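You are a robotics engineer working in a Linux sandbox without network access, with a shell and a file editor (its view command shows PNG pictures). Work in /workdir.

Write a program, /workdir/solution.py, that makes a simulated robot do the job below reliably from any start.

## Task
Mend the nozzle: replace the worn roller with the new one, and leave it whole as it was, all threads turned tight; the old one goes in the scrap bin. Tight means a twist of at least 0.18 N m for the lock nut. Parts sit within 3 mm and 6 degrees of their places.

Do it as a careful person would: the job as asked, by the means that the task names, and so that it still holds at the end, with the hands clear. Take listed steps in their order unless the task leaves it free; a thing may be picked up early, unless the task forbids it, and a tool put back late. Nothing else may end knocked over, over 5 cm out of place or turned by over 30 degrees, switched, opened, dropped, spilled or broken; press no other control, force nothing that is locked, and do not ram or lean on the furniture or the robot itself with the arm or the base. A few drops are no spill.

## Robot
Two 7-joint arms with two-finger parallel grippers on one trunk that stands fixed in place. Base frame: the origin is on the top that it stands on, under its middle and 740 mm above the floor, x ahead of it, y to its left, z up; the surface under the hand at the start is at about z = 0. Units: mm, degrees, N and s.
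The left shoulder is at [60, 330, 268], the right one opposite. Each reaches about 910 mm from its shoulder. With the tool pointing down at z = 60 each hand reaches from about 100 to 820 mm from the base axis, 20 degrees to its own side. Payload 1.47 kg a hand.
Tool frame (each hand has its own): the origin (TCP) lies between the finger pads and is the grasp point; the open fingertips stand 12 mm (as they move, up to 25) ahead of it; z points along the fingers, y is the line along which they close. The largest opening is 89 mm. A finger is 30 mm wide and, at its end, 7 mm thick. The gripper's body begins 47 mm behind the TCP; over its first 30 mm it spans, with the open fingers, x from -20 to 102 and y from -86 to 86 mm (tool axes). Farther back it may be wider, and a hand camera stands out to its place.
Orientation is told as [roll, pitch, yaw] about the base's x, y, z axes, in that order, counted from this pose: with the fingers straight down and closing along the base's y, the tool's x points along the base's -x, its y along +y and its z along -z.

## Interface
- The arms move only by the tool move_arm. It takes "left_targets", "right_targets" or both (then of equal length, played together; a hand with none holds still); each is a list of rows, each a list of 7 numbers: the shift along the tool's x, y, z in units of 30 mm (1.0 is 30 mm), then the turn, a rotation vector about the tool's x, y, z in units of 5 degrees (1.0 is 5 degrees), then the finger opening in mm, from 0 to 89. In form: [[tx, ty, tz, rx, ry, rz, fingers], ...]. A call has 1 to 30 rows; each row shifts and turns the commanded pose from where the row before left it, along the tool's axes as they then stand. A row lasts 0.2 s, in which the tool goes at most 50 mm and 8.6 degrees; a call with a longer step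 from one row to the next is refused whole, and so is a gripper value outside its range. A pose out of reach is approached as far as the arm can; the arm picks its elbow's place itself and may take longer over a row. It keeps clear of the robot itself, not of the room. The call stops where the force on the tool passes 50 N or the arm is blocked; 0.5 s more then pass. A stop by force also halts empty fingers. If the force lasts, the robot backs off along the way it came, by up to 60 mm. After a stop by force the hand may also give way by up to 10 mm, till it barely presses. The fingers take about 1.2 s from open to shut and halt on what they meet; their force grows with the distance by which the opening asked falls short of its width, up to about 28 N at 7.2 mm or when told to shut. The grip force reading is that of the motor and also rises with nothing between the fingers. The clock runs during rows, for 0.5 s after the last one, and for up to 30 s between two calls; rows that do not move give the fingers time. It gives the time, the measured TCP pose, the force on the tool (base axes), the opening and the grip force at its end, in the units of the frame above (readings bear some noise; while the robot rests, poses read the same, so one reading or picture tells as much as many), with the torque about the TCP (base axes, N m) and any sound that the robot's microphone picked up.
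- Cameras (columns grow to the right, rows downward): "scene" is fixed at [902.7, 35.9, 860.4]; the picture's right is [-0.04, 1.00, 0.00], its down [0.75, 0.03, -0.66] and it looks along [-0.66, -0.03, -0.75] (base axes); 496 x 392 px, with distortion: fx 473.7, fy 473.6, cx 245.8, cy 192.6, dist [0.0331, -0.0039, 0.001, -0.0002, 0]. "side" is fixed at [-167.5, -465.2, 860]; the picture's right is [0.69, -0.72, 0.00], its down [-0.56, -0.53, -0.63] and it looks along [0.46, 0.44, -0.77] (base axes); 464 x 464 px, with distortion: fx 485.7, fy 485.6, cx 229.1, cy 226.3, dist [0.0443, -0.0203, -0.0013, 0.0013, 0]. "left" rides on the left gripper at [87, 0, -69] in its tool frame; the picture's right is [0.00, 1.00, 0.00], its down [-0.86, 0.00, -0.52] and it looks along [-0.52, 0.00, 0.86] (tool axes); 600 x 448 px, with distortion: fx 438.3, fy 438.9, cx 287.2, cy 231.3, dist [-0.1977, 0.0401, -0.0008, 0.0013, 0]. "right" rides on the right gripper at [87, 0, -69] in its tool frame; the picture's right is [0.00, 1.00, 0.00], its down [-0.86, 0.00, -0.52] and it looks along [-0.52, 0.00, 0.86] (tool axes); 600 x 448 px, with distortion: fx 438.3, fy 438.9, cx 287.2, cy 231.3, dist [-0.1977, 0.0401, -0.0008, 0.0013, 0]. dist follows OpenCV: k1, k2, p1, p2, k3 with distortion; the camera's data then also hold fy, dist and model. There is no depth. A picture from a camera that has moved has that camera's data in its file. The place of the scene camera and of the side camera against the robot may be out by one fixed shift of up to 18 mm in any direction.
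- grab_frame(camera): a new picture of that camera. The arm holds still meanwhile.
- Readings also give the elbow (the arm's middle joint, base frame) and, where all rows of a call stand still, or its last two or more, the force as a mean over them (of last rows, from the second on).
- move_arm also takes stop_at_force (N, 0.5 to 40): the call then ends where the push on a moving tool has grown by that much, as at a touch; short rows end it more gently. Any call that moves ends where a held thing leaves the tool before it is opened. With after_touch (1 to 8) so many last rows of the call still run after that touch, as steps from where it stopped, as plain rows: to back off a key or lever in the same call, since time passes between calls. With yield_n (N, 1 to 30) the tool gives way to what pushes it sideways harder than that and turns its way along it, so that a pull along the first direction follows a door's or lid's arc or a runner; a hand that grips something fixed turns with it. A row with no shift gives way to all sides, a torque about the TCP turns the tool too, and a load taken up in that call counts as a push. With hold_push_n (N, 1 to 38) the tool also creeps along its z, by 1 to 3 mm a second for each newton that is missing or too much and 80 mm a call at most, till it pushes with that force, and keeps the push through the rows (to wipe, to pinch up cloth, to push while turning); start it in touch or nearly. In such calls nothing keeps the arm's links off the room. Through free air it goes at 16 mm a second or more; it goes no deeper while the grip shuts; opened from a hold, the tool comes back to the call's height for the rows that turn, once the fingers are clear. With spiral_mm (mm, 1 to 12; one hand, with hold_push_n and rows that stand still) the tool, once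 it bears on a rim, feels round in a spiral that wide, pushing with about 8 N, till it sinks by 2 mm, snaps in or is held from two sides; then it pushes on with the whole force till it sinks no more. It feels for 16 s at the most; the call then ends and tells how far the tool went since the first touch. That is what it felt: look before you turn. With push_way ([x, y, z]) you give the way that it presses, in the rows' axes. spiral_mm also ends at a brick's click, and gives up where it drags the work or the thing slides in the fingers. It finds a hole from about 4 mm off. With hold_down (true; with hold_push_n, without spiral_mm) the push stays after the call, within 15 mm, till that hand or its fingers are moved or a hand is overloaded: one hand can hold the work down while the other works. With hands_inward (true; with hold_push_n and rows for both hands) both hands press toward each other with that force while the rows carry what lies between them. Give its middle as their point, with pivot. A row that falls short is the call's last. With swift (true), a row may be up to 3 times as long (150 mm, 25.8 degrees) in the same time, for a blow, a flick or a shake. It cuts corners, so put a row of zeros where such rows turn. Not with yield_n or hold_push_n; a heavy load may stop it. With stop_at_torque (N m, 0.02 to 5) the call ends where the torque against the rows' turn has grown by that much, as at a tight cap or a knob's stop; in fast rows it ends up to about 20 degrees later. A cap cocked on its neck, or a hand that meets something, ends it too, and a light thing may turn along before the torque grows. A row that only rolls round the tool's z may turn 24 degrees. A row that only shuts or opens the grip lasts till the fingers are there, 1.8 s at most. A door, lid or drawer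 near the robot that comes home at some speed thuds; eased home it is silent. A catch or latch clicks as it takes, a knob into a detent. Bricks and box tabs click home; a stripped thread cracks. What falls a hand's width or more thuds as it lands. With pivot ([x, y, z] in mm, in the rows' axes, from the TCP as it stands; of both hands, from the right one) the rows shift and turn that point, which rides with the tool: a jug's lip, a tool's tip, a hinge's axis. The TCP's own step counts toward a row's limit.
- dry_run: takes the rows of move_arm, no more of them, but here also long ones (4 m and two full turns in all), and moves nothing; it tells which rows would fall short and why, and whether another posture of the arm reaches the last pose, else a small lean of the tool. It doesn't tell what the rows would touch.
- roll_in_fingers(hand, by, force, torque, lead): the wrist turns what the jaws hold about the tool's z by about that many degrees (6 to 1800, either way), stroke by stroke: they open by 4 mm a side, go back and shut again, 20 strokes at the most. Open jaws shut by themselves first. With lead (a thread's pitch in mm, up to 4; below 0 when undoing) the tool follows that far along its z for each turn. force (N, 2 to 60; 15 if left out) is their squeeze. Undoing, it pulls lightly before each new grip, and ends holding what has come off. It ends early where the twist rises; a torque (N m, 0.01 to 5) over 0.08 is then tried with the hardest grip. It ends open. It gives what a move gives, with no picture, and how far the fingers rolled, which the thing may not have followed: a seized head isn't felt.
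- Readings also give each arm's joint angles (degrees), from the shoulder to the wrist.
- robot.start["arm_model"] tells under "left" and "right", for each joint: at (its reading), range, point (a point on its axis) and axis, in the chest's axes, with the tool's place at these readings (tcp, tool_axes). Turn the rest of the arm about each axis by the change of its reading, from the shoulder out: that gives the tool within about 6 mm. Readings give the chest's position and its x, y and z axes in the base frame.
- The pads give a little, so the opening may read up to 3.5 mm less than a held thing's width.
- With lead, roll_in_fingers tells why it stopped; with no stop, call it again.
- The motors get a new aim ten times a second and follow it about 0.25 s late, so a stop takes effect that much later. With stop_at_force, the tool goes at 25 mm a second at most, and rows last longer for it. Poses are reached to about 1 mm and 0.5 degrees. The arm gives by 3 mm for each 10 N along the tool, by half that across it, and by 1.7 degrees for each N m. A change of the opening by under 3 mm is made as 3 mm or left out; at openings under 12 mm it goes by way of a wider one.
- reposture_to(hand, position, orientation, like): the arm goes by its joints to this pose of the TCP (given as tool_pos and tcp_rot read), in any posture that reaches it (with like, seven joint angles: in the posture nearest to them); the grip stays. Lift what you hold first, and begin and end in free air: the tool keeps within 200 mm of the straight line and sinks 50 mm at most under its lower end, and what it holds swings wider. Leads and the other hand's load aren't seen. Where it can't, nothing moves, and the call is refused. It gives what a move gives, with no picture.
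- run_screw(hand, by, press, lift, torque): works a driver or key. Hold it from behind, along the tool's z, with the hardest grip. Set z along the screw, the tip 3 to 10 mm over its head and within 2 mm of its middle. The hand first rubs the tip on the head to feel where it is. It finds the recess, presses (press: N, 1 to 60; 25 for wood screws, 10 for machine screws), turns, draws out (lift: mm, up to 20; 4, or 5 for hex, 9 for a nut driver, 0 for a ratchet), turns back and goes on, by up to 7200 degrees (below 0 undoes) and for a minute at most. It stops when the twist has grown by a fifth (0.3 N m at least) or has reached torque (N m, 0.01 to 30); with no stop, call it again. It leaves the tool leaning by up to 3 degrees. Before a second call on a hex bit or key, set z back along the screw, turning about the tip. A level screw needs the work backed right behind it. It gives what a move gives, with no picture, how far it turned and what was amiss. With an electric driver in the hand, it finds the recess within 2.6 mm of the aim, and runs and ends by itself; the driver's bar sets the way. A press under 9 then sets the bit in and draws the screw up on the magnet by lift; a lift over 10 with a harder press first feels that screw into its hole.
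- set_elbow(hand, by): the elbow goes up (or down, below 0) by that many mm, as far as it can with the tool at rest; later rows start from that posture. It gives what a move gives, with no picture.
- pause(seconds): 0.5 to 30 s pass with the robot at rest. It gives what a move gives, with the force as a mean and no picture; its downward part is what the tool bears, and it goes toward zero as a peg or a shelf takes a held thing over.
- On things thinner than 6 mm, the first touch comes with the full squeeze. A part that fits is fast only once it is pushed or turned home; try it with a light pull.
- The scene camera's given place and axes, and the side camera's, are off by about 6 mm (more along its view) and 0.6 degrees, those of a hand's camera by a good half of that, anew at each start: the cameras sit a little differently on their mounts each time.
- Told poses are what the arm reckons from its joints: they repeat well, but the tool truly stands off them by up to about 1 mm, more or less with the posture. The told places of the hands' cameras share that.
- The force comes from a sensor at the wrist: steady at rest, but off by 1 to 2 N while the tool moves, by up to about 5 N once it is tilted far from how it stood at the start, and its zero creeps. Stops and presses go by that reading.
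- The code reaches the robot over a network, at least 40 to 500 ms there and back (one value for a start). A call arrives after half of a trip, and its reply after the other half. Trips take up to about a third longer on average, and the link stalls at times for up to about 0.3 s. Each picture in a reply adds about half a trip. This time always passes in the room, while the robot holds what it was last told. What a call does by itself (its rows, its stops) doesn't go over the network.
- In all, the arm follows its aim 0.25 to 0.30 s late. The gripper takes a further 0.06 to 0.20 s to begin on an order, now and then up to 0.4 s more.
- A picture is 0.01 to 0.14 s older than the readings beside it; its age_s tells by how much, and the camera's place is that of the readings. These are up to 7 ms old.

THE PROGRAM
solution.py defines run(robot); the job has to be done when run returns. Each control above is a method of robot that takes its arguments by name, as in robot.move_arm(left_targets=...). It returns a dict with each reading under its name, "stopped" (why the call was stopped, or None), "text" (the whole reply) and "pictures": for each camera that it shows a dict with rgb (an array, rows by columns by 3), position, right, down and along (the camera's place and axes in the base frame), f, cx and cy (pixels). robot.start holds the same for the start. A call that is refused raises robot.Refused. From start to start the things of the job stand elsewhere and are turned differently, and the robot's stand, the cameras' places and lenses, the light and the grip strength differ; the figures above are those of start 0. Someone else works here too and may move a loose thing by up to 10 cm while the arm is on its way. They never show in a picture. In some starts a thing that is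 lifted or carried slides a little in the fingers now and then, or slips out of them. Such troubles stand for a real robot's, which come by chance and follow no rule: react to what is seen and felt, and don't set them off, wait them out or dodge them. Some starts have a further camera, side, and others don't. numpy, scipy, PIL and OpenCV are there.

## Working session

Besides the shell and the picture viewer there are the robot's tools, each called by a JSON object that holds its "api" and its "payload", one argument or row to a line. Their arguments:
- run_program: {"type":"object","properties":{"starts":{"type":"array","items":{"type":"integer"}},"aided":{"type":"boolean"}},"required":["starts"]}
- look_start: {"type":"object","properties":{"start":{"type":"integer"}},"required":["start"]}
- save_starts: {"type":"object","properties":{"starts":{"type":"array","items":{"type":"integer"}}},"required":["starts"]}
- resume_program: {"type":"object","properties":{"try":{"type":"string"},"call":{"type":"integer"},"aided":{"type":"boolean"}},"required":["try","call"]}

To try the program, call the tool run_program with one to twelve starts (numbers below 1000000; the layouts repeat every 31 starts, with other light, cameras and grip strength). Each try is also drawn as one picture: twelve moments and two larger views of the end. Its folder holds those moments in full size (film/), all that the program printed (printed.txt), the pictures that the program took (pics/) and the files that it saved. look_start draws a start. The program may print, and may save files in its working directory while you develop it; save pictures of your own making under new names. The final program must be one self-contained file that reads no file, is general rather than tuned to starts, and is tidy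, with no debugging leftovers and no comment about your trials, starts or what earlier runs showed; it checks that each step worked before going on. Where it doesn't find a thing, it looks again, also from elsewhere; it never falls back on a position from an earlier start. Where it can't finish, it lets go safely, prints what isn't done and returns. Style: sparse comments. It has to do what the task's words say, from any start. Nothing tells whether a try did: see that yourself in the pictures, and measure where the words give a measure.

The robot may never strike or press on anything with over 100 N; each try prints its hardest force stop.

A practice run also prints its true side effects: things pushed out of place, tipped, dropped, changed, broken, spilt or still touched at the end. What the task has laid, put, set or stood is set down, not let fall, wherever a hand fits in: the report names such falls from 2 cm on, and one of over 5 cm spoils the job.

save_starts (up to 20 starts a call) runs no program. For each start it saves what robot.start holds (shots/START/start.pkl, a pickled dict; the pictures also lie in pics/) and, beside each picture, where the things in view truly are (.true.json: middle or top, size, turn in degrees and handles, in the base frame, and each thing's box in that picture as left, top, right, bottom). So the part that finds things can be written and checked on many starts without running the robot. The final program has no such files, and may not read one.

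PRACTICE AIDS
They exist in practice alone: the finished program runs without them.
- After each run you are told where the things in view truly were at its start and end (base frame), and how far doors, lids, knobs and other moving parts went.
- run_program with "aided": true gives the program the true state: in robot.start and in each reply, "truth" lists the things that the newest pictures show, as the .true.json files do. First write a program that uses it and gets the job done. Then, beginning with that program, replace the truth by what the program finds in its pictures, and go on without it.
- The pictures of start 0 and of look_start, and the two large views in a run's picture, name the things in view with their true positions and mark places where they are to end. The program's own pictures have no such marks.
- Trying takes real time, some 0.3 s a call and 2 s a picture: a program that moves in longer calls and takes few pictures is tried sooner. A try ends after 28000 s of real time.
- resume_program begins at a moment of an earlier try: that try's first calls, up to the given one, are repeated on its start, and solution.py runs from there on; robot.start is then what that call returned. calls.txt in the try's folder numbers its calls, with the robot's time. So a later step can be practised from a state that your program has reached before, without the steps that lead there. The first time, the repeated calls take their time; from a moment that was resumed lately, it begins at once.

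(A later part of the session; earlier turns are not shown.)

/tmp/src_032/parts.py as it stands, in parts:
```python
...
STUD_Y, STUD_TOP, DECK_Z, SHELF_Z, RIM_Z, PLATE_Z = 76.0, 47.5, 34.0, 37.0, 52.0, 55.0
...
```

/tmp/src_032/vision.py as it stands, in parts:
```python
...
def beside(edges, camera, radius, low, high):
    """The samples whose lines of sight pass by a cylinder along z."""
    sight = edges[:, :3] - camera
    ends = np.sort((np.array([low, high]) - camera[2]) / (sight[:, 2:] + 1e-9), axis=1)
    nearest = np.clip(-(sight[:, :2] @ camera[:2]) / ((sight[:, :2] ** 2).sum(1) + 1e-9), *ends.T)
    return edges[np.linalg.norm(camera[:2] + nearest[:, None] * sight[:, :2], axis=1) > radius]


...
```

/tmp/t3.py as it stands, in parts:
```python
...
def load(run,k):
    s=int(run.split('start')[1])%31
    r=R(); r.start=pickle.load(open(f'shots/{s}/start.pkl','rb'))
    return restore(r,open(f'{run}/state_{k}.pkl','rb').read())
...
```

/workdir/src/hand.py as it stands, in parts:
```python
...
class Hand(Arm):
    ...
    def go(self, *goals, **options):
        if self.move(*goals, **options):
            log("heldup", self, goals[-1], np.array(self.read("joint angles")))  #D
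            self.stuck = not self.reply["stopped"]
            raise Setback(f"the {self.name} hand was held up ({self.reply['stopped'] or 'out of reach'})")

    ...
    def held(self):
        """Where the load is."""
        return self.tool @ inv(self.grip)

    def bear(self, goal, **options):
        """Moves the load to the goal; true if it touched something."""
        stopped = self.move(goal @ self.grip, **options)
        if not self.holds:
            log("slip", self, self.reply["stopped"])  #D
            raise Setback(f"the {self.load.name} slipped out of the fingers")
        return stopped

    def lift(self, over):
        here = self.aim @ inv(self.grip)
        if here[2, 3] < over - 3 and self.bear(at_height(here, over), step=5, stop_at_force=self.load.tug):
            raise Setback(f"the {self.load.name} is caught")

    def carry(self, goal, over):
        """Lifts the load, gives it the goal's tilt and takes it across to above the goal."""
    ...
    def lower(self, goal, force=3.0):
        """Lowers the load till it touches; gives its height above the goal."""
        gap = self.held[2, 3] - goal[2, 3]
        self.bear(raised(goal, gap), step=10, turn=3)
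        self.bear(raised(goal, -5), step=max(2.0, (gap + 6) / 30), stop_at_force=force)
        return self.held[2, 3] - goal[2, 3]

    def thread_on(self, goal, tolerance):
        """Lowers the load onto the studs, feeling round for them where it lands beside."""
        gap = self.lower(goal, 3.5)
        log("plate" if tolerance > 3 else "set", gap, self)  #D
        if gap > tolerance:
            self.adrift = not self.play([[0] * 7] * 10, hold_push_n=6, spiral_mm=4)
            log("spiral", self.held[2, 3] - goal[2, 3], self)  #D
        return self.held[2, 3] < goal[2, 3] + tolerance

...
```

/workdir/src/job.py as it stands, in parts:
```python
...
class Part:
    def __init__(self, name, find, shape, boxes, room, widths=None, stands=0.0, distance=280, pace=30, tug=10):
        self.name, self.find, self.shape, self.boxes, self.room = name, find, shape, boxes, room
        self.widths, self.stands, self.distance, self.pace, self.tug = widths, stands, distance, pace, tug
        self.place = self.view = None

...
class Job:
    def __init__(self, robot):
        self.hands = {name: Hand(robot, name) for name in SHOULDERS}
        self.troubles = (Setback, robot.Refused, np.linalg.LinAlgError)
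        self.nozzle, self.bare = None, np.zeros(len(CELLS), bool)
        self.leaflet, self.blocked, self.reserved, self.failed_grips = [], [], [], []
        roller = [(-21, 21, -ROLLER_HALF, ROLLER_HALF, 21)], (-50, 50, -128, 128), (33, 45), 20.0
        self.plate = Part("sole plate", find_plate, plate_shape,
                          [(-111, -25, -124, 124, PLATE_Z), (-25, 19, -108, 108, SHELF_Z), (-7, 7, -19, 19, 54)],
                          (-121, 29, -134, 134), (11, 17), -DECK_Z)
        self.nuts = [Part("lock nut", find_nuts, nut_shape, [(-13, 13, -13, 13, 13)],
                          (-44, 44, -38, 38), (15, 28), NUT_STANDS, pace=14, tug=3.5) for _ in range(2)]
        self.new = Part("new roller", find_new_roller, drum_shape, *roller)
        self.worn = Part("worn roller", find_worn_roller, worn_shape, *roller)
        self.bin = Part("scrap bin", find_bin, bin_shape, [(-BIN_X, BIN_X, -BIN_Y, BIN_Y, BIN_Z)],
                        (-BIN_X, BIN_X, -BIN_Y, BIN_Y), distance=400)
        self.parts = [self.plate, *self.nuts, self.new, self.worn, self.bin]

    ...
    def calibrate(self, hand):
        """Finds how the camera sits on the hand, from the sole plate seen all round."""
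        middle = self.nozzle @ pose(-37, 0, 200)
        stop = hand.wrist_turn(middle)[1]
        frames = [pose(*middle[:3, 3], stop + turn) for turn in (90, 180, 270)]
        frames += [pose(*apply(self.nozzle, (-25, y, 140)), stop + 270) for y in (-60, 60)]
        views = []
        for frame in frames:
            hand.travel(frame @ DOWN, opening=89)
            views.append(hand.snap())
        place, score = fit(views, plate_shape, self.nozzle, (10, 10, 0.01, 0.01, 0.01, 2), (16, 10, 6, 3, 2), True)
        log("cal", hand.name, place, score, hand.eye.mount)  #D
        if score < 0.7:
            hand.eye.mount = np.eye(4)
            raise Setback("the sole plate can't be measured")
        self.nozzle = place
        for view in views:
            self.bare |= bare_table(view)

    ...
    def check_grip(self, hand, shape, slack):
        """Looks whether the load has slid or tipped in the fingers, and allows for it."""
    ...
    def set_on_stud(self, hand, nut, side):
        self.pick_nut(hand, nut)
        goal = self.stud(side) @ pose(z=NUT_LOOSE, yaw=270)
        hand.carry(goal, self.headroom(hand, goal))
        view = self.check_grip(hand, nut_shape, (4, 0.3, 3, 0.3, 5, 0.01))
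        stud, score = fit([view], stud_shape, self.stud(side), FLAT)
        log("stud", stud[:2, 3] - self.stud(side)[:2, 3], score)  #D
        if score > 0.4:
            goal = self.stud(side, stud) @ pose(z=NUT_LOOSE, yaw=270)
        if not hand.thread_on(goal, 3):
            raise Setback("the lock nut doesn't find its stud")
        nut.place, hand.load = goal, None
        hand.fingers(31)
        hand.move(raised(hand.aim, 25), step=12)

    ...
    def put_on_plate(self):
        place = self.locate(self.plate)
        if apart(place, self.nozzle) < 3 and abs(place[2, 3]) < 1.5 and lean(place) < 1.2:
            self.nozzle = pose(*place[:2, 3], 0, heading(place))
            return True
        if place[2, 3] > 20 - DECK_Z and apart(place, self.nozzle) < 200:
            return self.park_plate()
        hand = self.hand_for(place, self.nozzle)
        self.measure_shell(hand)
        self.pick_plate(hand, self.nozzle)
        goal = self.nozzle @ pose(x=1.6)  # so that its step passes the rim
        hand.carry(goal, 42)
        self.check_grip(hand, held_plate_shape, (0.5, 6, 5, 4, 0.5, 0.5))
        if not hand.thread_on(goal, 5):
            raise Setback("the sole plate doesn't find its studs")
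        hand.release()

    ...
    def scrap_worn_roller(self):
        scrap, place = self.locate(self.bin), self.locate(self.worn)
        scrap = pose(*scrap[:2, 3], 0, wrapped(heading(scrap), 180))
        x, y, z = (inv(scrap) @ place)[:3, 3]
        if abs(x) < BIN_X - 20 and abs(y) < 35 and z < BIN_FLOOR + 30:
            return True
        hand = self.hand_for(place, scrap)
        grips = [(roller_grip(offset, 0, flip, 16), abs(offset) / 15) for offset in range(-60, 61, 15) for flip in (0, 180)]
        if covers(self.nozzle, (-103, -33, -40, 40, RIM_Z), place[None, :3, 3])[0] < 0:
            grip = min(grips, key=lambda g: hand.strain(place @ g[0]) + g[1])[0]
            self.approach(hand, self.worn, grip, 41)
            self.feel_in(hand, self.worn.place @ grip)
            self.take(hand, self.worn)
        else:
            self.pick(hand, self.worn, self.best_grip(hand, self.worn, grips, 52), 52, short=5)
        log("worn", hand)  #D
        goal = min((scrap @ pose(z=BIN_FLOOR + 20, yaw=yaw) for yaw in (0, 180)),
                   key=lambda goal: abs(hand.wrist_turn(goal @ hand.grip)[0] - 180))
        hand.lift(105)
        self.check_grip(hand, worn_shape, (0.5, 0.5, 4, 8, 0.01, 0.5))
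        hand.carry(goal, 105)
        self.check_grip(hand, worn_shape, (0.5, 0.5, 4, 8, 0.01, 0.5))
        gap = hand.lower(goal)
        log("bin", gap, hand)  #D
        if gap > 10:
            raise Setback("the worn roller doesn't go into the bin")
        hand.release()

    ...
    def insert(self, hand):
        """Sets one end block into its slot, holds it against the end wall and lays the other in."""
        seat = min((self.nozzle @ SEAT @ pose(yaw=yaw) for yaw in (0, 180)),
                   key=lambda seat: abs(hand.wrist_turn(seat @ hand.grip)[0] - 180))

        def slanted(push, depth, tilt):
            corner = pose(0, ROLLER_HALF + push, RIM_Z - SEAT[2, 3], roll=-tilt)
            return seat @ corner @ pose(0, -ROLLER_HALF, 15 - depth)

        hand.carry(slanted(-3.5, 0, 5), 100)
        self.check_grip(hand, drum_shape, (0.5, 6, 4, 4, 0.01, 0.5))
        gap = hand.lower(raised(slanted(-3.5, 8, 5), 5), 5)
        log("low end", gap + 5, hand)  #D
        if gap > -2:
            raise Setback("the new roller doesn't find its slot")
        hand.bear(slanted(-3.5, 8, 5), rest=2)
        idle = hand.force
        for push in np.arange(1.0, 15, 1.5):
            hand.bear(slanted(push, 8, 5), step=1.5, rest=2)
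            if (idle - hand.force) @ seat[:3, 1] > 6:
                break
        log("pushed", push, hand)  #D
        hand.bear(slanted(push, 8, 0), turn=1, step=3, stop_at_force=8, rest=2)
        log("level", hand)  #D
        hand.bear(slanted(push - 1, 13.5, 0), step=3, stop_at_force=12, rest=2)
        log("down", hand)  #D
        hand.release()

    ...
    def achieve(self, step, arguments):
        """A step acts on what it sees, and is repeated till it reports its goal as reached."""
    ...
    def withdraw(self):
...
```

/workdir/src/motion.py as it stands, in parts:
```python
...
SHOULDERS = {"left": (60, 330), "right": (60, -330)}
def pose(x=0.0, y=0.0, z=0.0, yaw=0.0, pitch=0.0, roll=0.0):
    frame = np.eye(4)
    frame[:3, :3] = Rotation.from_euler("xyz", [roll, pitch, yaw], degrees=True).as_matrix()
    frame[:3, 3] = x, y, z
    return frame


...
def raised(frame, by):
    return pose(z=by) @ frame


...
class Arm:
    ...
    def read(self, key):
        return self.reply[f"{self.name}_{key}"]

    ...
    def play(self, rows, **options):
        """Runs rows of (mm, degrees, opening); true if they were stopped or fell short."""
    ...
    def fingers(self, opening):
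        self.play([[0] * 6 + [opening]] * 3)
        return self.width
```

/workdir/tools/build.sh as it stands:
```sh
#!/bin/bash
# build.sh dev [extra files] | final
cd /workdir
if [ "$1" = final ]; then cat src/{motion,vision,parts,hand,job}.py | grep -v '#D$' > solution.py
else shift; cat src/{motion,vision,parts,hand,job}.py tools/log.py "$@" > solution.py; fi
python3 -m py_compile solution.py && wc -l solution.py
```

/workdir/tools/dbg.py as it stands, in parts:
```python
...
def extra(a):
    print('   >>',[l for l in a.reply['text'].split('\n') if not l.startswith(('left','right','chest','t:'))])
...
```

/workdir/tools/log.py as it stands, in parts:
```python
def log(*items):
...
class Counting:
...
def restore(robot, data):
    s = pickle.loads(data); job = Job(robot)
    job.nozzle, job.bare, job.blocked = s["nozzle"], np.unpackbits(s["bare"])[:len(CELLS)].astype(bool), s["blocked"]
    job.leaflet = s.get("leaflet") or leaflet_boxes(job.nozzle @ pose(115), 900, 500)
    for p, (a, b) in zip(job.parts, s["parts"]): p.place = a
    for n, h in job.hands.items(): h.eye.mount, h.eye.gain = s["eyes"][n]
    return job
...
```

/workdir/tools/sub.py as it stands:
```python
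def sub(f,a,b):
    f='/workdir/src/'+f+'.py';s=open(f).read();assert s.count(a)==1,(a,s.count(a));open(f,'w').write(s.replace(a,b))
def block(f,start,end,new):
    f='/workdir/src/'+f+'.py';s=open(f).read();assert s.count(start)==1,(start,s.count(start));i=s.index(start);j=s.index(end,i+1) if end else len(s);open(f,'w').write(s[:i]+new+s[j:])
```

```bash
cd /workdir; grep -H "^plate \|^spiral\|^held sole" runs/03[0-7]_*/log.txt | cut -c1-150; cat tools/summ.py
```

```text
runs/032_start25/log.txt:held sole plate <-0.8 -0.9 1.5 / 0.2 -0.6 -0.2> 0.76
runs/032_start25/log.txt:plate 17.67 [r t632 p 351.2 -30.4 82.7 F 0 -0 -1 T 0.03 -0.16 -0.08 w14.0 STOP]
runs/032_start25/log.txt:spiral -1.13 [r t650 p 352.8 -29.5 63.9 F -1 -0 5 T -0.12 -0.11 -0.75 w14.5]
runs/032_start25/log.txt:held sole plate <-0.2 -1 -1.6 / -0.1 -0.2 0> 0.86
runs/032_start25/log.txt:plate 2.36 [r t790 p 352.1 -30.6 67.1 F -1 -1 4 T -0.34 0.02 -0.05 w14.0 STOP]
runs/032_start25/log.txt:spiral -1.75 [l t1021 p 351 52.1 73.3 F 0 1 7 T -0.01 0.25 -0.06 w26.0]
runs/032_start29/log.txt:held sole plate <-0.1 -0.5 0.6 / -0.1 0.1 -0> 0.8
runs/032_start29/log.txt:plate 0.02 [r t604 p 354.2 -31.1 65 F -0 -0 0 T 0.12 -0.08 0.02 w14.0 STOP]
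runs/032_start29/log.txt:spiral -0.23 [l t656 p 350.9 -101.5 75.3 F 0 1 6 T 0 0.08 0.04 w25.1 STOP]
runs/032_start29/log.txt:spiral -0.08 [l t942 p 353.3 51.7 75.1 F 0 1 6 T -0.03 0.17 0.04 w25.1 STOP]
runs/032_start30/log.txt:held sole plate <-0.8 -1.2 0.1 / -0.4 -0.6 -0.1> 0.73
runs/032_start30/log.txt:plate 18.73 [l t837 p 351.1 71.8 83.2 F -0 0 0 T 0.16 0.01 0.01 w14.1 STOP]
runs/032_start30/log.txt:spiral 0.88 [l t841 p 351.9 70.8 65.3 F -0 0 2 T -0.02 -0.06 0.01 w14.1 STOP]
runs/032_start7/log.txt:held sole plate <-0.1 -1.3 -1.2 / -0.2 0 -0> 0.85
runs/032_start7/log.txt:plate -1.28 [l t688 p 353.1 70 63.8 F -1 2 2 T 0.02 0.07 -0.01 w13.9 STOP]
runs/032_start7/log.txt:spiral -0.34 [r t822 p 351.1 -0.1 75.1 F -2 -0 5 T 0.1 -0.03 0.01 w25.9 STOP]
runs/037_start38/log.txt:held sole plate <-0.5 -0.7 1 / -0.2 -0.3 0.1> 0.76
runs/037_start38/log.txt:plate -0.25 [l t660 p 353.1 67.6 64.3 F -1 0 0 T 0.18 -0.05 -0.02 w14.0 STOP]
runs/037_start38/log.txt:spiral -1.02 [l t917 p 353.3 150.1 74.1 F -2 -0 5 T -0.04 -0.04 -0.08 w25.2]
runs/037_start46/log.txt:held sole plate <-0.1 -0.1 1.7 / -0.1 0 -0> 0.83
runs/037_start46/log.txt:plate 14.69 [l t636 p 353.1 67.2 79.5 F -0 0 -0 T -0.05 -0.13 0 w14.0 STOP]
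runs/037_start46/log.txt:spiral -2.21 [l t655 p 353 69.9 62.6 F -1 1 5 T -0.11 -0.17 1.29 w14.7]
runs/037_start46/log.txt:spiral -0.08 [r t856 p 351.3 -0.1 75.1 F 0 -1 6 T -0.04 0.03 -0.02 w25.2]
runs/037_start51/log.txt:held sole plate <-0.6 0.1 -0.3 / -0.1 -0.4 0.1> 0.76
runs/037_start51/log.txt:plate 19.18 [r t620 p 351.6 -132.7 83.8 F -0 0 -1 T -0.01 -0.07 0.02 w14.0 STOP]
runs/037_start51/log.txt:spiral 1.18 [r t623 p 352.3 -131.5 65.8 F 0 -0 1 T -0.04 0.01 0.02 w14.0 STOP]
runs/037_start52/log.txt:held sole plate <-0.6 -0 0.3 / 0.2 -0.4 0.2> 0.8
runs/037_start52/log.txt:plate 0.52 [r t575 p 354.5 -31.5 65.5 F -0 -0 1 T 0.19 -0.13 -0.02 w14.0 STOP]
runs/037_start52/log.txt:spiral -0.37 [l t816 p 352.2 52.5 74.9 F 1 0 6 T -0.02 0.18 0.04 w25.2 STOP]
runs/037_start53/log.txt:held sole plate <-0.5 0.5 0.3 / 0.4 -0.4 0.1> 0.79
runs/037_start53/log.txt:plate 0.95 [r t645 p 352.7 -82.4 65.9 F -1 2 1 T 0.02 -0.02 -0.03 w14.0 STOP]
runs/037_start53/log.txt:spiral -1.29 [l t879 p 351.9 -0.7 75.3 F -1 -0 6 T 0.03 0.07 0.04 w25.4 STOP]
runs/037_start54/log.txt:held sole plate <-0.7 0.9 -4.8 / -0.8 -0.5 -0.1> 0.79
runs/037_start54/log.txt:plate 1.22 [l t640 p 353.5 18 70.5 F -0 0 2 T 0.22 0.04 0.08 w14.0 STOP]
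runs/037_start54/log.txt:spiral -0.62 [l t943 p 351.2 101.1 74.5 F -1 1 6 T -0.08 0.05 0 w25.2 STOP]
runs/037_start55/log.txt:held sole plate <-0.5 0.9 1.2 / 0.4 -0.3 -0.1> 0.72
runs/037_start55/log.txt:plate 17.89 [r t649 p 350.9 -32.7 83.8 F 0 -0 -1 T 0.01 -0.12 0.04 w14.0 STOP]
runs/037_start55/log.txt:spiral -0.41 [r t668 p 352.5 -29.5 65.5 F 0 0 4 T -0.09 0.03 -0.27 w14.0]
runs/037_start55/log.txt:held sole plate <-0.5 0.3 3.1 / -0.8 -0.4 0.2> 0.7
runs/037_start55/log.txt:plate 21.38 [r t744 p 351.5 -31.3 82.9 F -0 -0 -1 T 0.06 -0.06 0 w14.0 STOP]
runs/037_start55/log.txt:spiral 2.68 [r t749 p 353 -29.9 64.2 F -1 -0 2 T -0.11 -0.1 -0.05 w14.0 STOP]
runs/037_start55/log.txt:spiral -0.96 [r t816 p 350.3 -103.4 74.7 F 0 0 5 T 0.07 -0.04 -0.02 w26.0]
runs/037_start56/log.txt:held sole plate <-0.2 -0.2 1.5 / 0 -0 -0> 0.78
runs/037_start56/log.txt:plate -0.7 [r t622 p 354.3 -30.3 64.5 F 0 -1 0 T 0.21 -0.02 0 w14.1 STOP]
runs/037_start56/log.txt:spiral -0.75 [r t662 p 352.9 -99.8 74.8 F -0 -1 6 T 0.13 -0.06 -0.02 w26.0 STOP]
runs/037_start57/log.txt:held sole plate <-0.7 -0.7 1.2 / 0.2 -0.5 -0.2> 0.75
runs/037_start57/log.txt:plate 0.23 [l t747 p 352.3 19.1 65.3 F -1 0 -1 T -0.07 -0.11 -0.03 w14.0 STOP]
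runs/037_start59/log.txt:held sole plate <-0.6 0.6 2.3 / -0.9 -0.4 0.4> 0.72
runs/037_start59/log.txt:plate 0.2 [r t574 p 352.4 -29.4 64.8 F 1 -0 -1 T 0.11 0.1 0.04 w14.1 STOP]
runs/037_start60/log.txt:held sole plate <-0.4 1 1.4 / 0.3 -0.2 0.1> 0.72
runs/037_start60/log.txt:plate 0.24 [r t599 p 352.1 -31.1 64.9 F 0 -1 -2 T 0.13 -0.03 0 w14.1 STOP]
runs/037_start60/log.txt:spiral -0.27 [l t831 p 353.1 50.8 75.5 F -1 -1 6 T 0.12 -0.04 -0.02 w25.9 STOP]
runs/037_start61/log.txt:held sole plate <-0.6 -0.8 0.5 / -0.5 -0.5 -0.1> 0.81
runs/037_start61/log.txt:plate 1.78 [l t630 p 352.4 69.4 67 F -1 -0 0 T 0.12 -0.09 -0.01 w14.0 STOP]
import json,pickle,numpy as np
for s in range(31):
    T={}
    for c in ['scene','side','left','right']:
        try: d=json.load(open(f'shots/{s}/pics/000_{c}.true.json'))
        except: continue
        for t in d['things']:
            if 'top' not in t: T[t['name']]=t
    st=pickle.load(open(f'shots/{s}/start.pkl','rb'))
    n=T['new roller']
    print(s,len(st['pictures']),'new',n['centre'],n['yaw'],n['tilt'],'noz',T['turbo nozzle']['centre'][:2],T['turbo nozzle']['yaw'],'bin',T['scrap bin']['centre'][:2],'leaf',T['leaflet']['centre'][:2],T['leaflet']['yaw'],set(T)-{'new roller','turbo nozzle','scrap bin','leaflet','lock nut','worn roller','sole plate'})
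```

```bash
cd /workdir; cp -r src /tmp/src_037; python3 - <<'E'
exec(open('tools/sub.py').read())
sub('job','(16, 10, 6, 3, 2), True)','(16, 10, 10, 6), True)')
sub('job','(4, 0.3, 3, 0.3, 5, 0.01)','(4, 1.5, 3, 0.3, 5, 0.01)')
sub('job','held_plate_shape, (0.5, 6, 5, 4, 0.5, 0.5))','held_plate_shape, (1.5, 6, 5, 4, 0.5, 0.5))')
sub('job','drum_shape, (0.5, 6, 4, 4, 0.01, 0.5))','drum_shape, (1.5, 6, 4, 4, 0.01, 0.5))')
sub('job','''        hand.lift(105)
        self.check_grip(hand, worn_shape, (0.5, 0.5, 4, 8, 0.01, 0.5))
        hand.carry(goal, 105)
        self.check_grip(hand, worn_shape, (0.5, 0.5, 4, 8, 0.01, 0.5))
''','''        slack = (1.5, 0.5, 4, 8, 0.01, 0.5)
        hand.lift(105)
        self.check_grip(hand, worn_shape, slack)
        hand.carry(goal, 105)
        self.check_grip(hand, worn_shape, slack)
''')
block('hand','    def thread_on(self','', '''    def feel_round(self, goal, shifts):
        """Lowers the load at one shift from the goal after the other, till it goes down."""
        for shift in shifts:
            gap = self.lower(goal @ pose(*shift), 3.5)
            log("touch", np.array(shift), gap, self)  #D
            if gap < 5:
                return True
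            self.bear(raised(self.held, 2.5))
        return False

    def thread_on(self, goal):
        """Lowers the nut onto its stud, and seeks that in a spiral where it lands beside."""
        gap = self.lower(goal, 3.5)
        log("set", gap, self)  #D
        if gap > 3:
            self.adrift = not self.play([[0] * 7] * 10, hold_push_n=6, spiral_mm=4)
            log("spiral", self.held[2, 3] - goal[2, 3], self)  #D
        return self.held[2, 3] < goal[2, 3] + 3

    def release(self):
        spare = 6
        if self.load:
            spare, self.load.place, self.load = self.load.spare, self.held, None
        self.fingers(min(self.width + spare, 89))
        self.go(self.aim @ pose(z=-35), step=12)
''')
sub('job','hand.thread_on(goal, 3)','hand.thread_on(goal)')
sub('job','''        if not hand.thread_on(goal, 5):
''','''        shifts = sorted(itertools.product((0, 1.3, -1.3), (0, 1.8, -1.8, 3.6, -3.6)), key=lambda s: math.dist(s, (0.6, 0)))
        if not hand.feel_round(goal, shifts):
''')
sub('job','distance=280, pace=30, tug=10):','distance=280, pace=30, tug=10, spare=6):')
sub('job','''        self.widths, self.stands, self.distance, self.pace, self.tug = widths, stands, distance, pace, tug
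''','''        self.widths, self.stands, self.distance = widths, stands, distance
        self.pace, self.tug, self.spare = pace, tug, spare
''')
sub('job','(11, 17), -DECK_Z)','(11, 17), -DECK_Z, spare=4)')
E
grep -n "spare" src/*.py; tools/build.sh dev
```

```text
src/hand.py:166:        spare = 6
src/hand.py:168:            spare, self.load.place, self.load = self.load.spare, self.held, None
src/hand.py:169:        self.fingers(min(self.width + spare, 89))
src/job.py:20:    def __init__(self, name, find, shape, boxes, room, widths=None, stands=0.0, distance=280, pace=30, tug=10, spare=6):
src/job.py:23:        self.pace, self.tug, self.spare = pace, tug, spare
src/job.py:83:                          (-121, 29, -134, 134), (11, 17), -DECK_Z, spare=4)
1544 solution.py
```

```bash
cd /workdir; cat tools/shelf.py | head -40; ls runs/037_start46 runs/037_start51 runs/037_start55 runs/037_start61; grep "^== " runs/037_start{51,55,61}/log.txt
```

```text
class Dropped(Exception): pass
def true_nuts(robot, tag, job):
    out = {}
    for cam in ("scene",):
        T = robot.grab_frame(camera=cam)["truth"]
        for t in (T["things"] if isinstance(T, dict) else T):
            if t["name"] == "lock nut": out[tuple(np.round(apply(inv(job.nozzle), t["centre"])).tolist())] = t["tilt"]
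    log("TRUE", tag, out)
def run(robot):
    robot = Counting(robot)
    job = Job(robot)
    rng = np.random.default_rng(int(abs(robot.start["left_tool_pos"][0]) * 10) + 2)
    def set_on_stud(hand, nut, side):
        job.pick_nut(hand, nut)
        goal = job.nozzle @ pose(rng.uniform(-22, 8), side * rng.uniform(0, 105), NUT_LOOSE, yaw=270)
        hand.carry(goal, job.headroom(hand, goal))
        hand.fingers(34)
        raise Dropped
    job.set_on_stud = set_on_stud
    job.achieve(job.survey, ())
    order = list(zip(job.nuts, (-1, 1)))[::rng.choice([1, -1])]
    drops = 0
    for nut, side in order:
        if drops >= 5: break
        job.achieve(job.take_off_nut, (nut, side)); mark(job, "off")
        while drops < 6:
            try:
                for n in range(11):
                    try:
                        if job.put_on_nut(nut, side):
                            log("RETIGHTENED"); job.achieve(job.take_off_nut, (nut, side))
                    except job.troubles as trouble:
                        print(f"Setback: {trouble}."); job.recover()
                    true_nuts(robot, "after", job)
                    if max(h.reply["t"] for h in job.hands.values()) > 1500: return job.withdraw()
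                print("LOST"); break
            except Dropped:
                drops += 1
runs/037_start46:
calls.txt
film
film.png
log.txt
pics
printed.txt
solution.py
state_109.pkl
state_188.pkl
state_207.pkl
state_239.pkl
state_273.pkl
state_34.pkl
state_388.pkl
state_514.pkl
state_607.pkl

runs/037_start51:
calls.txt
film
film.png
log.txt
pics
printed.txt
solution.py
state_170.pkl
state_202.pkl
state_236.pkl
state_268.pkl
state_293.pkl
state_33.pkl
state_376.pkl
state_479.pkl
state_98.pkl

runs/037_start55:
calls.txt
film
film.png
log.txt
pics
printed.txt
solution.py
state_103.pkl
state_177.pkl
state_199.pkl
state_238.pkl
state_270.pkl
state_330.pkl
state_34.pkl
state_416.pkl
state_526.pkl

runs/037_start61:
calls.txt
film
film.png
log.txt
pics
printed.txt
solution.py
state_106.pkl
state_195.pkl
state_215.pkl
state_250.pkl
state_294.pkl
state_317.pkl
state_35.pkl
runs/037_start51/log.txt:== looking the nozzle over 61.1 call 33
runs/037_start51/log.txt:== taking off the right lock nut 208.6 call 98
runs/037_start51/log.txt:== taking off the left lock nut 378.7 call 170
runs/037_start51/log.txt:== taking off the sole plate 444.5 call 202
runs/037_start51/log.txt:== scrapping the worn roller 518 call 236
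runs/037_start51/log.txt:== putting in the new roller 584.8 call 268
runs/037_start51/log.txt:== putting back the sole plate 632.3 call 293
runs/037_start51/log.txt:== tightening the right lock nut 813.8 call 376
runs/037_start51/log.txt:== tightening the left lock nut 1035.2 call 479
runs/037_start55/log.txt:== looking the nozzle over 67.1 call 34
runs/037_start55/log.txt:== taking off the right lock nut 233.2 call 103
runs/037_start55/log.txt:== taking off the left lock nut 412.8 call 177
runs/037_start55/log.txt:== taking off the sole plate 464.5 call 199
runs/037_start55/log.txt:== scrapping the worn roller 546.4 call 238
runs/037_start55/log.txt:== putting in the new roller 613.3 call 270
runs/037_start55/log.txt:== putting back the sole plate 757.9 call 330
runs/037_start55/log.txt:== tightening the right lock nut 975.8 call 416
runs/037_start55/log.txt:== tightening the left lock nut 1226.2 call 526
runs/037_start61/log.txt:== looking the nozzle over 66.6 call 35
runs/037_start61/log.txt:== taking off the right lock nut 225.6 call 106
runs/037_start61/log.txt:== taking off the left lock nut 417.3 call 195
runs/037_start61/log.txt:== taking off the sole plate 457.8 call 215
runs/037_start61/log.txt:== scrapping the worn roller 519.9 call 250
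runs/037_start61/log.txt:== putting in the new roller 598.2 call 294
runs/037_start61/log.txt:== putting back the sole plate 637.6 call 317
```

```bash
cd /workdir; cat > tools/mkres.py <<'E'
import sys
run, call, body = sys.argv[1], sys.argv[2], open(sys.argv[3]).read()
data = open(f'/workdir/runs/{run}/state_{call}.pkl','rb').read()
open('/tmp/extra.py','w').write(f"\n\nSTATE = {data!r}\n" + body)
E
cat > /tmp/body.py <<'E'
def run(robot):
    robot = Counting(robot)
    job = restore(robot, STATE)
    original = Hand.feel_round
    offsets = [(-1.5, 2.5), (1.5, -2.5), (-2.2, 0), (0, 0)]
    for offset in offsets:
        Hand.feel_round = lambda self, goal, shifts: original(self, goal @ pose(*offset), shifts)
        log("OFFSET", offset)
        job.achieve(job.put_on_plate, ())
        if offset != offsets[-1]:
            job.achieve(job.take_off_plate, ())
    job.withdraw()
E
python3 tools/mkres.py 037_start55 270 /tmp/body.py; tools/build.sh dev /tmp/extra.py
```

```text
1559 solution.py
```

{"api": "resume_program", "payload": {
  "try": "037_start55",
  "call": 270
}}

```text
start 55: the program crashed; ended at 614 s after 0 calls; force stops 0; side effects: none; picture: runs/039_start55/film.png
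truly, at the start (base frame, mm): new roller middle [258.0, -277.0, 24.0], turned 180.0 degrees; sole plate middle [306.0, -30.0, 45.0], turned -90.0 degrees; lock nut middle [352.0, 46.0, 46.0], turned -90.0 degrees; lock nut middle [352.0, -106.0, 46.0], turned -90.0 degrees; worn roller middle [284.0, -30.0, 36.0], turned -90.0 degrees; leaflet middle [581.0, -65.0, 133.0], turned -83.0 degrees; turbo nozzle middle [338.0, -30.0, 31.0], turned -90.0 degrees; scrap bin middle [265.0, 295.0, 35.0], turned -90.0 degrees
truly, at the end (base frame, mm): new roller middle [282.0, -31.0, 36.0], turned -90.0 degrees; sole plate middle [140.0, -90.0, 11.0], turned -90.0 degrees; lock nut middle [384.0, 156.0, 9.0], turned -61.0 degrees; lock nut middle [352.0, -368.0, 9.0], turned 44.0 degrees; worn roller middle [265.0, 297.0, 28.0], turned -90.0 degrees; turbo nozzle middle [337.0, -31.0, 31.0], turned -90.0 degrees; leaflet middle [581.0, -65.0, 133.0], turned -83.0 degrees; scrap bin middle [265.0, 295.0, 35.0], turned -90.0 degrees
Traceback (most recent call last):
  File "solution.py", line 1550, in run
    job = restore(robot, STATE)
  File "solution.py", line 1536, in restore
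    s = pickle.loads(data); job = Job(robot)
                                  ~~~^^^^^^^
  File "solution.py", line 806, in __init__
    self.hands = {name: Hand(robot, name) for name in SHOULDERS}
                        ~~~~^^^^^^^^^^^^^
  File "solution.py", line 592, in __init__
    self.eye = Eye(inv(self.tool) @ camera_frame(robot.start["pictures"][name]))
                                                 ~~~~~~~~~~~~~~~~~~~~~~~^^^^^^
KeyError: 'left'
```

```bash
cd /workdir; sed -n 266,274p runs/037_start55/calls.txt | cut -c1-200; cat tools/base.py | head -30; tail -25 runs/036_start25/solution.py | cut -c1-200
```

```text
266 607.8 s move_arm
267 610.1 s move_arm
268 610.5 s grab_frame
269 613.3 s move_arm
270 613.8 s grab_frame
271 616.2 s move_arm
272 616.6 s grab_frame
273 619.4 s move_arm
274 619.8 s grab_frame
import numpy as np, cv2, pickle
from scipy.spatial.transform import Rotation as Rot
R0=np.diag([-1.,1.,-1.])
def ori(yaw=0,pitch=0,roll=0):
    return Rot.from_euler('xyz',[roll,pitch,yaw],degrees=True).as_matrix()@R0
class Arm:
    def __init__(s,robot,name):
        s.r=robot;s.n=name;s.last=robot.start
        s.p,s.R=s.meas();s.g=s.last[name+'_grip_width']
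        if s.last[name+'_grasp_force']>5: s.g=0
    def meas(s):
        a=s.last[s.n+'_tcp_rot']
        return np.array(s.last[s.n+'_tool_pos'],float),ori(a[2],a[1],a[0])
    def rows(s,p,R,g,step=40,turn=8):
        rv=Rot.from_matrix(s.R.T@R).as_rotvec()
        n=max(1,int(np.ceil(max(np.linalg.norm(p-s.p)/step,np.degrees(np.linalg.norm(rv))/turn))))
        out=[];Rc=s.R
        for i in range(n):
            out.append([*(Rc.T@(p-s.p)/n/30),*(np.degrees(rv)/n/5),g])
            Rc=Rc@Rot.from_rotvec(rv/n).as_matrix()
        return [[float(v) for v in r] for r in out]
    def go(s,p=None,R=None,g=None,step=40,turn=8,hold=0,**kw):
        p=s.p if p is None else np.array(p,float);R=s.R if R is None else R;g=s.g if g is None else g
        rows=s.rows(p,R,g,step,turn)+[[0,0,0,0,0,0,g]]*hold
        for i in range(0,len(rows),30):
            s.last=s.r.move_arm(**{s.n+'_targets':rows[i:i+30]},**kw)
            if s.last['stopped']: break
        s.g=g
        mp,mR=s.meas()
        if s.last['stopped'] or np.linalg.norm(mp-p)>4 or Rot.from_matrix(mR.T@R).magnitude()>.04:
                     eyes={n: (h.eye.mount, h.eye.gain) for n, h in job.hands.items()}), open(f"state_{CALLS[0]}.pkl", "wb"))
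def restore(robot, data):
    s = pickle.loads(data); job = Job(robot)
    job.nozzle, job.bare, job.blocked = s["nozzle"], np.unpackbits(s["bare"])[:len(CELLS)].astype(bool), s["blocked"]
    job.leaflet = s.get("leaflet") or leaflet_boxes(job.nozzle @ pose(115), 900, 500)
    for p, (a, b) in zip(job.parts, s["parts"]): p.place = a
    for n, h in job.hands.items(): h.eye.mount, h.eye.gain = s["eyes"][n]
    return job
_run = run
def run(robot):
    _run(Counting(robot))


def run(robot):
    def show(r): print(r["t"], *[r["right_"+k] for k in ("tool_pos", "tcp_rot", "ft_force", "torque", "grip_width")], r["stopped"]); return r
    def go(rows, **o): return show(robot.move_arm(right_targets=rows, **o))
    r = go([[0]*6+[20.5]]*3)
    try:
        x, y, z = r["right_tool_pos"]
        show(robot.reposture_to(hand="right", position=[x, y, z + 1], orientation=r["right_tcp_rot"], like=r["right_joint angles"]))
    except robot.Refused as e:
        print(e)
        show(robot.set_elbow(hand="right", by=5))
    go([[0,0,-4/30,0,0,0,20.5]])
    go([[0,0,-10/30,0,0,0,20.5]]*3)
```

```bash
cd /workdir; python3 - <<'E'
s=open('tools/log.py').read()
s=s.replace('''    s = pickle.loads(data); job = Job(robot)
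''','''    start = dict(robot.pause(seconds=0.5))
    start["pictures"] = {n: robot.grab_frame(camera=n)["pictures"][n] for n in SHOULDERS}
    robot.start = start
    s = pickle.loads(data); job = Job(robot)
''')
open('tools/log.py','w').write(s)
E
python3 tools/mkres.py 037_start55 270 /tmp/body.py; tools/build.sh dev /tmp/extra.py
```

```text
1562 solution.py
```

{"api": "resume_program", "payload": {
  "try": "037_start55",
  "call": 270
}}

```text
start 55: the program ran to its end; ended at 1920 s after 737 calls; force stops 0; side effects: none; picture: runs/040_start55/film.png
truly, at the start (base frame, mm): new roller middle [258.0, -277.0, 24.0], turned 180.0 degrees; sole plate middle [306.0, -30.0, 45.0], turned -90.0 degrees; lock nut middle [352.0, 46.0, 46.0], turned -90.0 degrees; lock nut middle [352.0, -106.0, 46.0], turned -90.0 degrees; worn roller middle [284.0, -30.0, 36.0], turned -90.0 degrees; leaflet middle [581.0, -65.0, 133.0], turned -83.0 degrees; turbo nozzle middle [338.0, -30.0, 31.0], turned -90.0 degrees; scrap bin middle [265.0, 295.0, 35.0], turned -90.0 degrees
truly, at the end (base frame, mm): new roller middle [283.0, -31.0, 36.0], turned -90.0 degrees; sole plate middle [305.0, -30.0, 45.0], turned -90.0 degrees; lock nut middle [384.0, 156.0, 9.0], turned -61.0 degrees; lock nut middle [352.0, -368.0, 9.0], turned 44.0 degrees; worn roller middle [265.0, 297.0, 28.0], turned -90.0 degrees; scrap bin top [265.0, 295.0, 8.0], turned -90.0 degrees; scrap bin middle [265.0, 295.0, 35.0], turned -90.0 degrees
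Setback: the fingers can't get at the sole plate.
Setback: the sole plate doesn't find its studs.
Setback: the sole plate doesn't find its studs.
Setback: the sole plate doesn't find its studs.
Setback: the sole plate doesn't find its studs.
Setback: the sole plate doesn't find its studs.
Setback: the sole plate doesn't find its studs.
Setback: the sole plate doesn't find its studs.
Setback: the sole plate doesn't find its studs.
```

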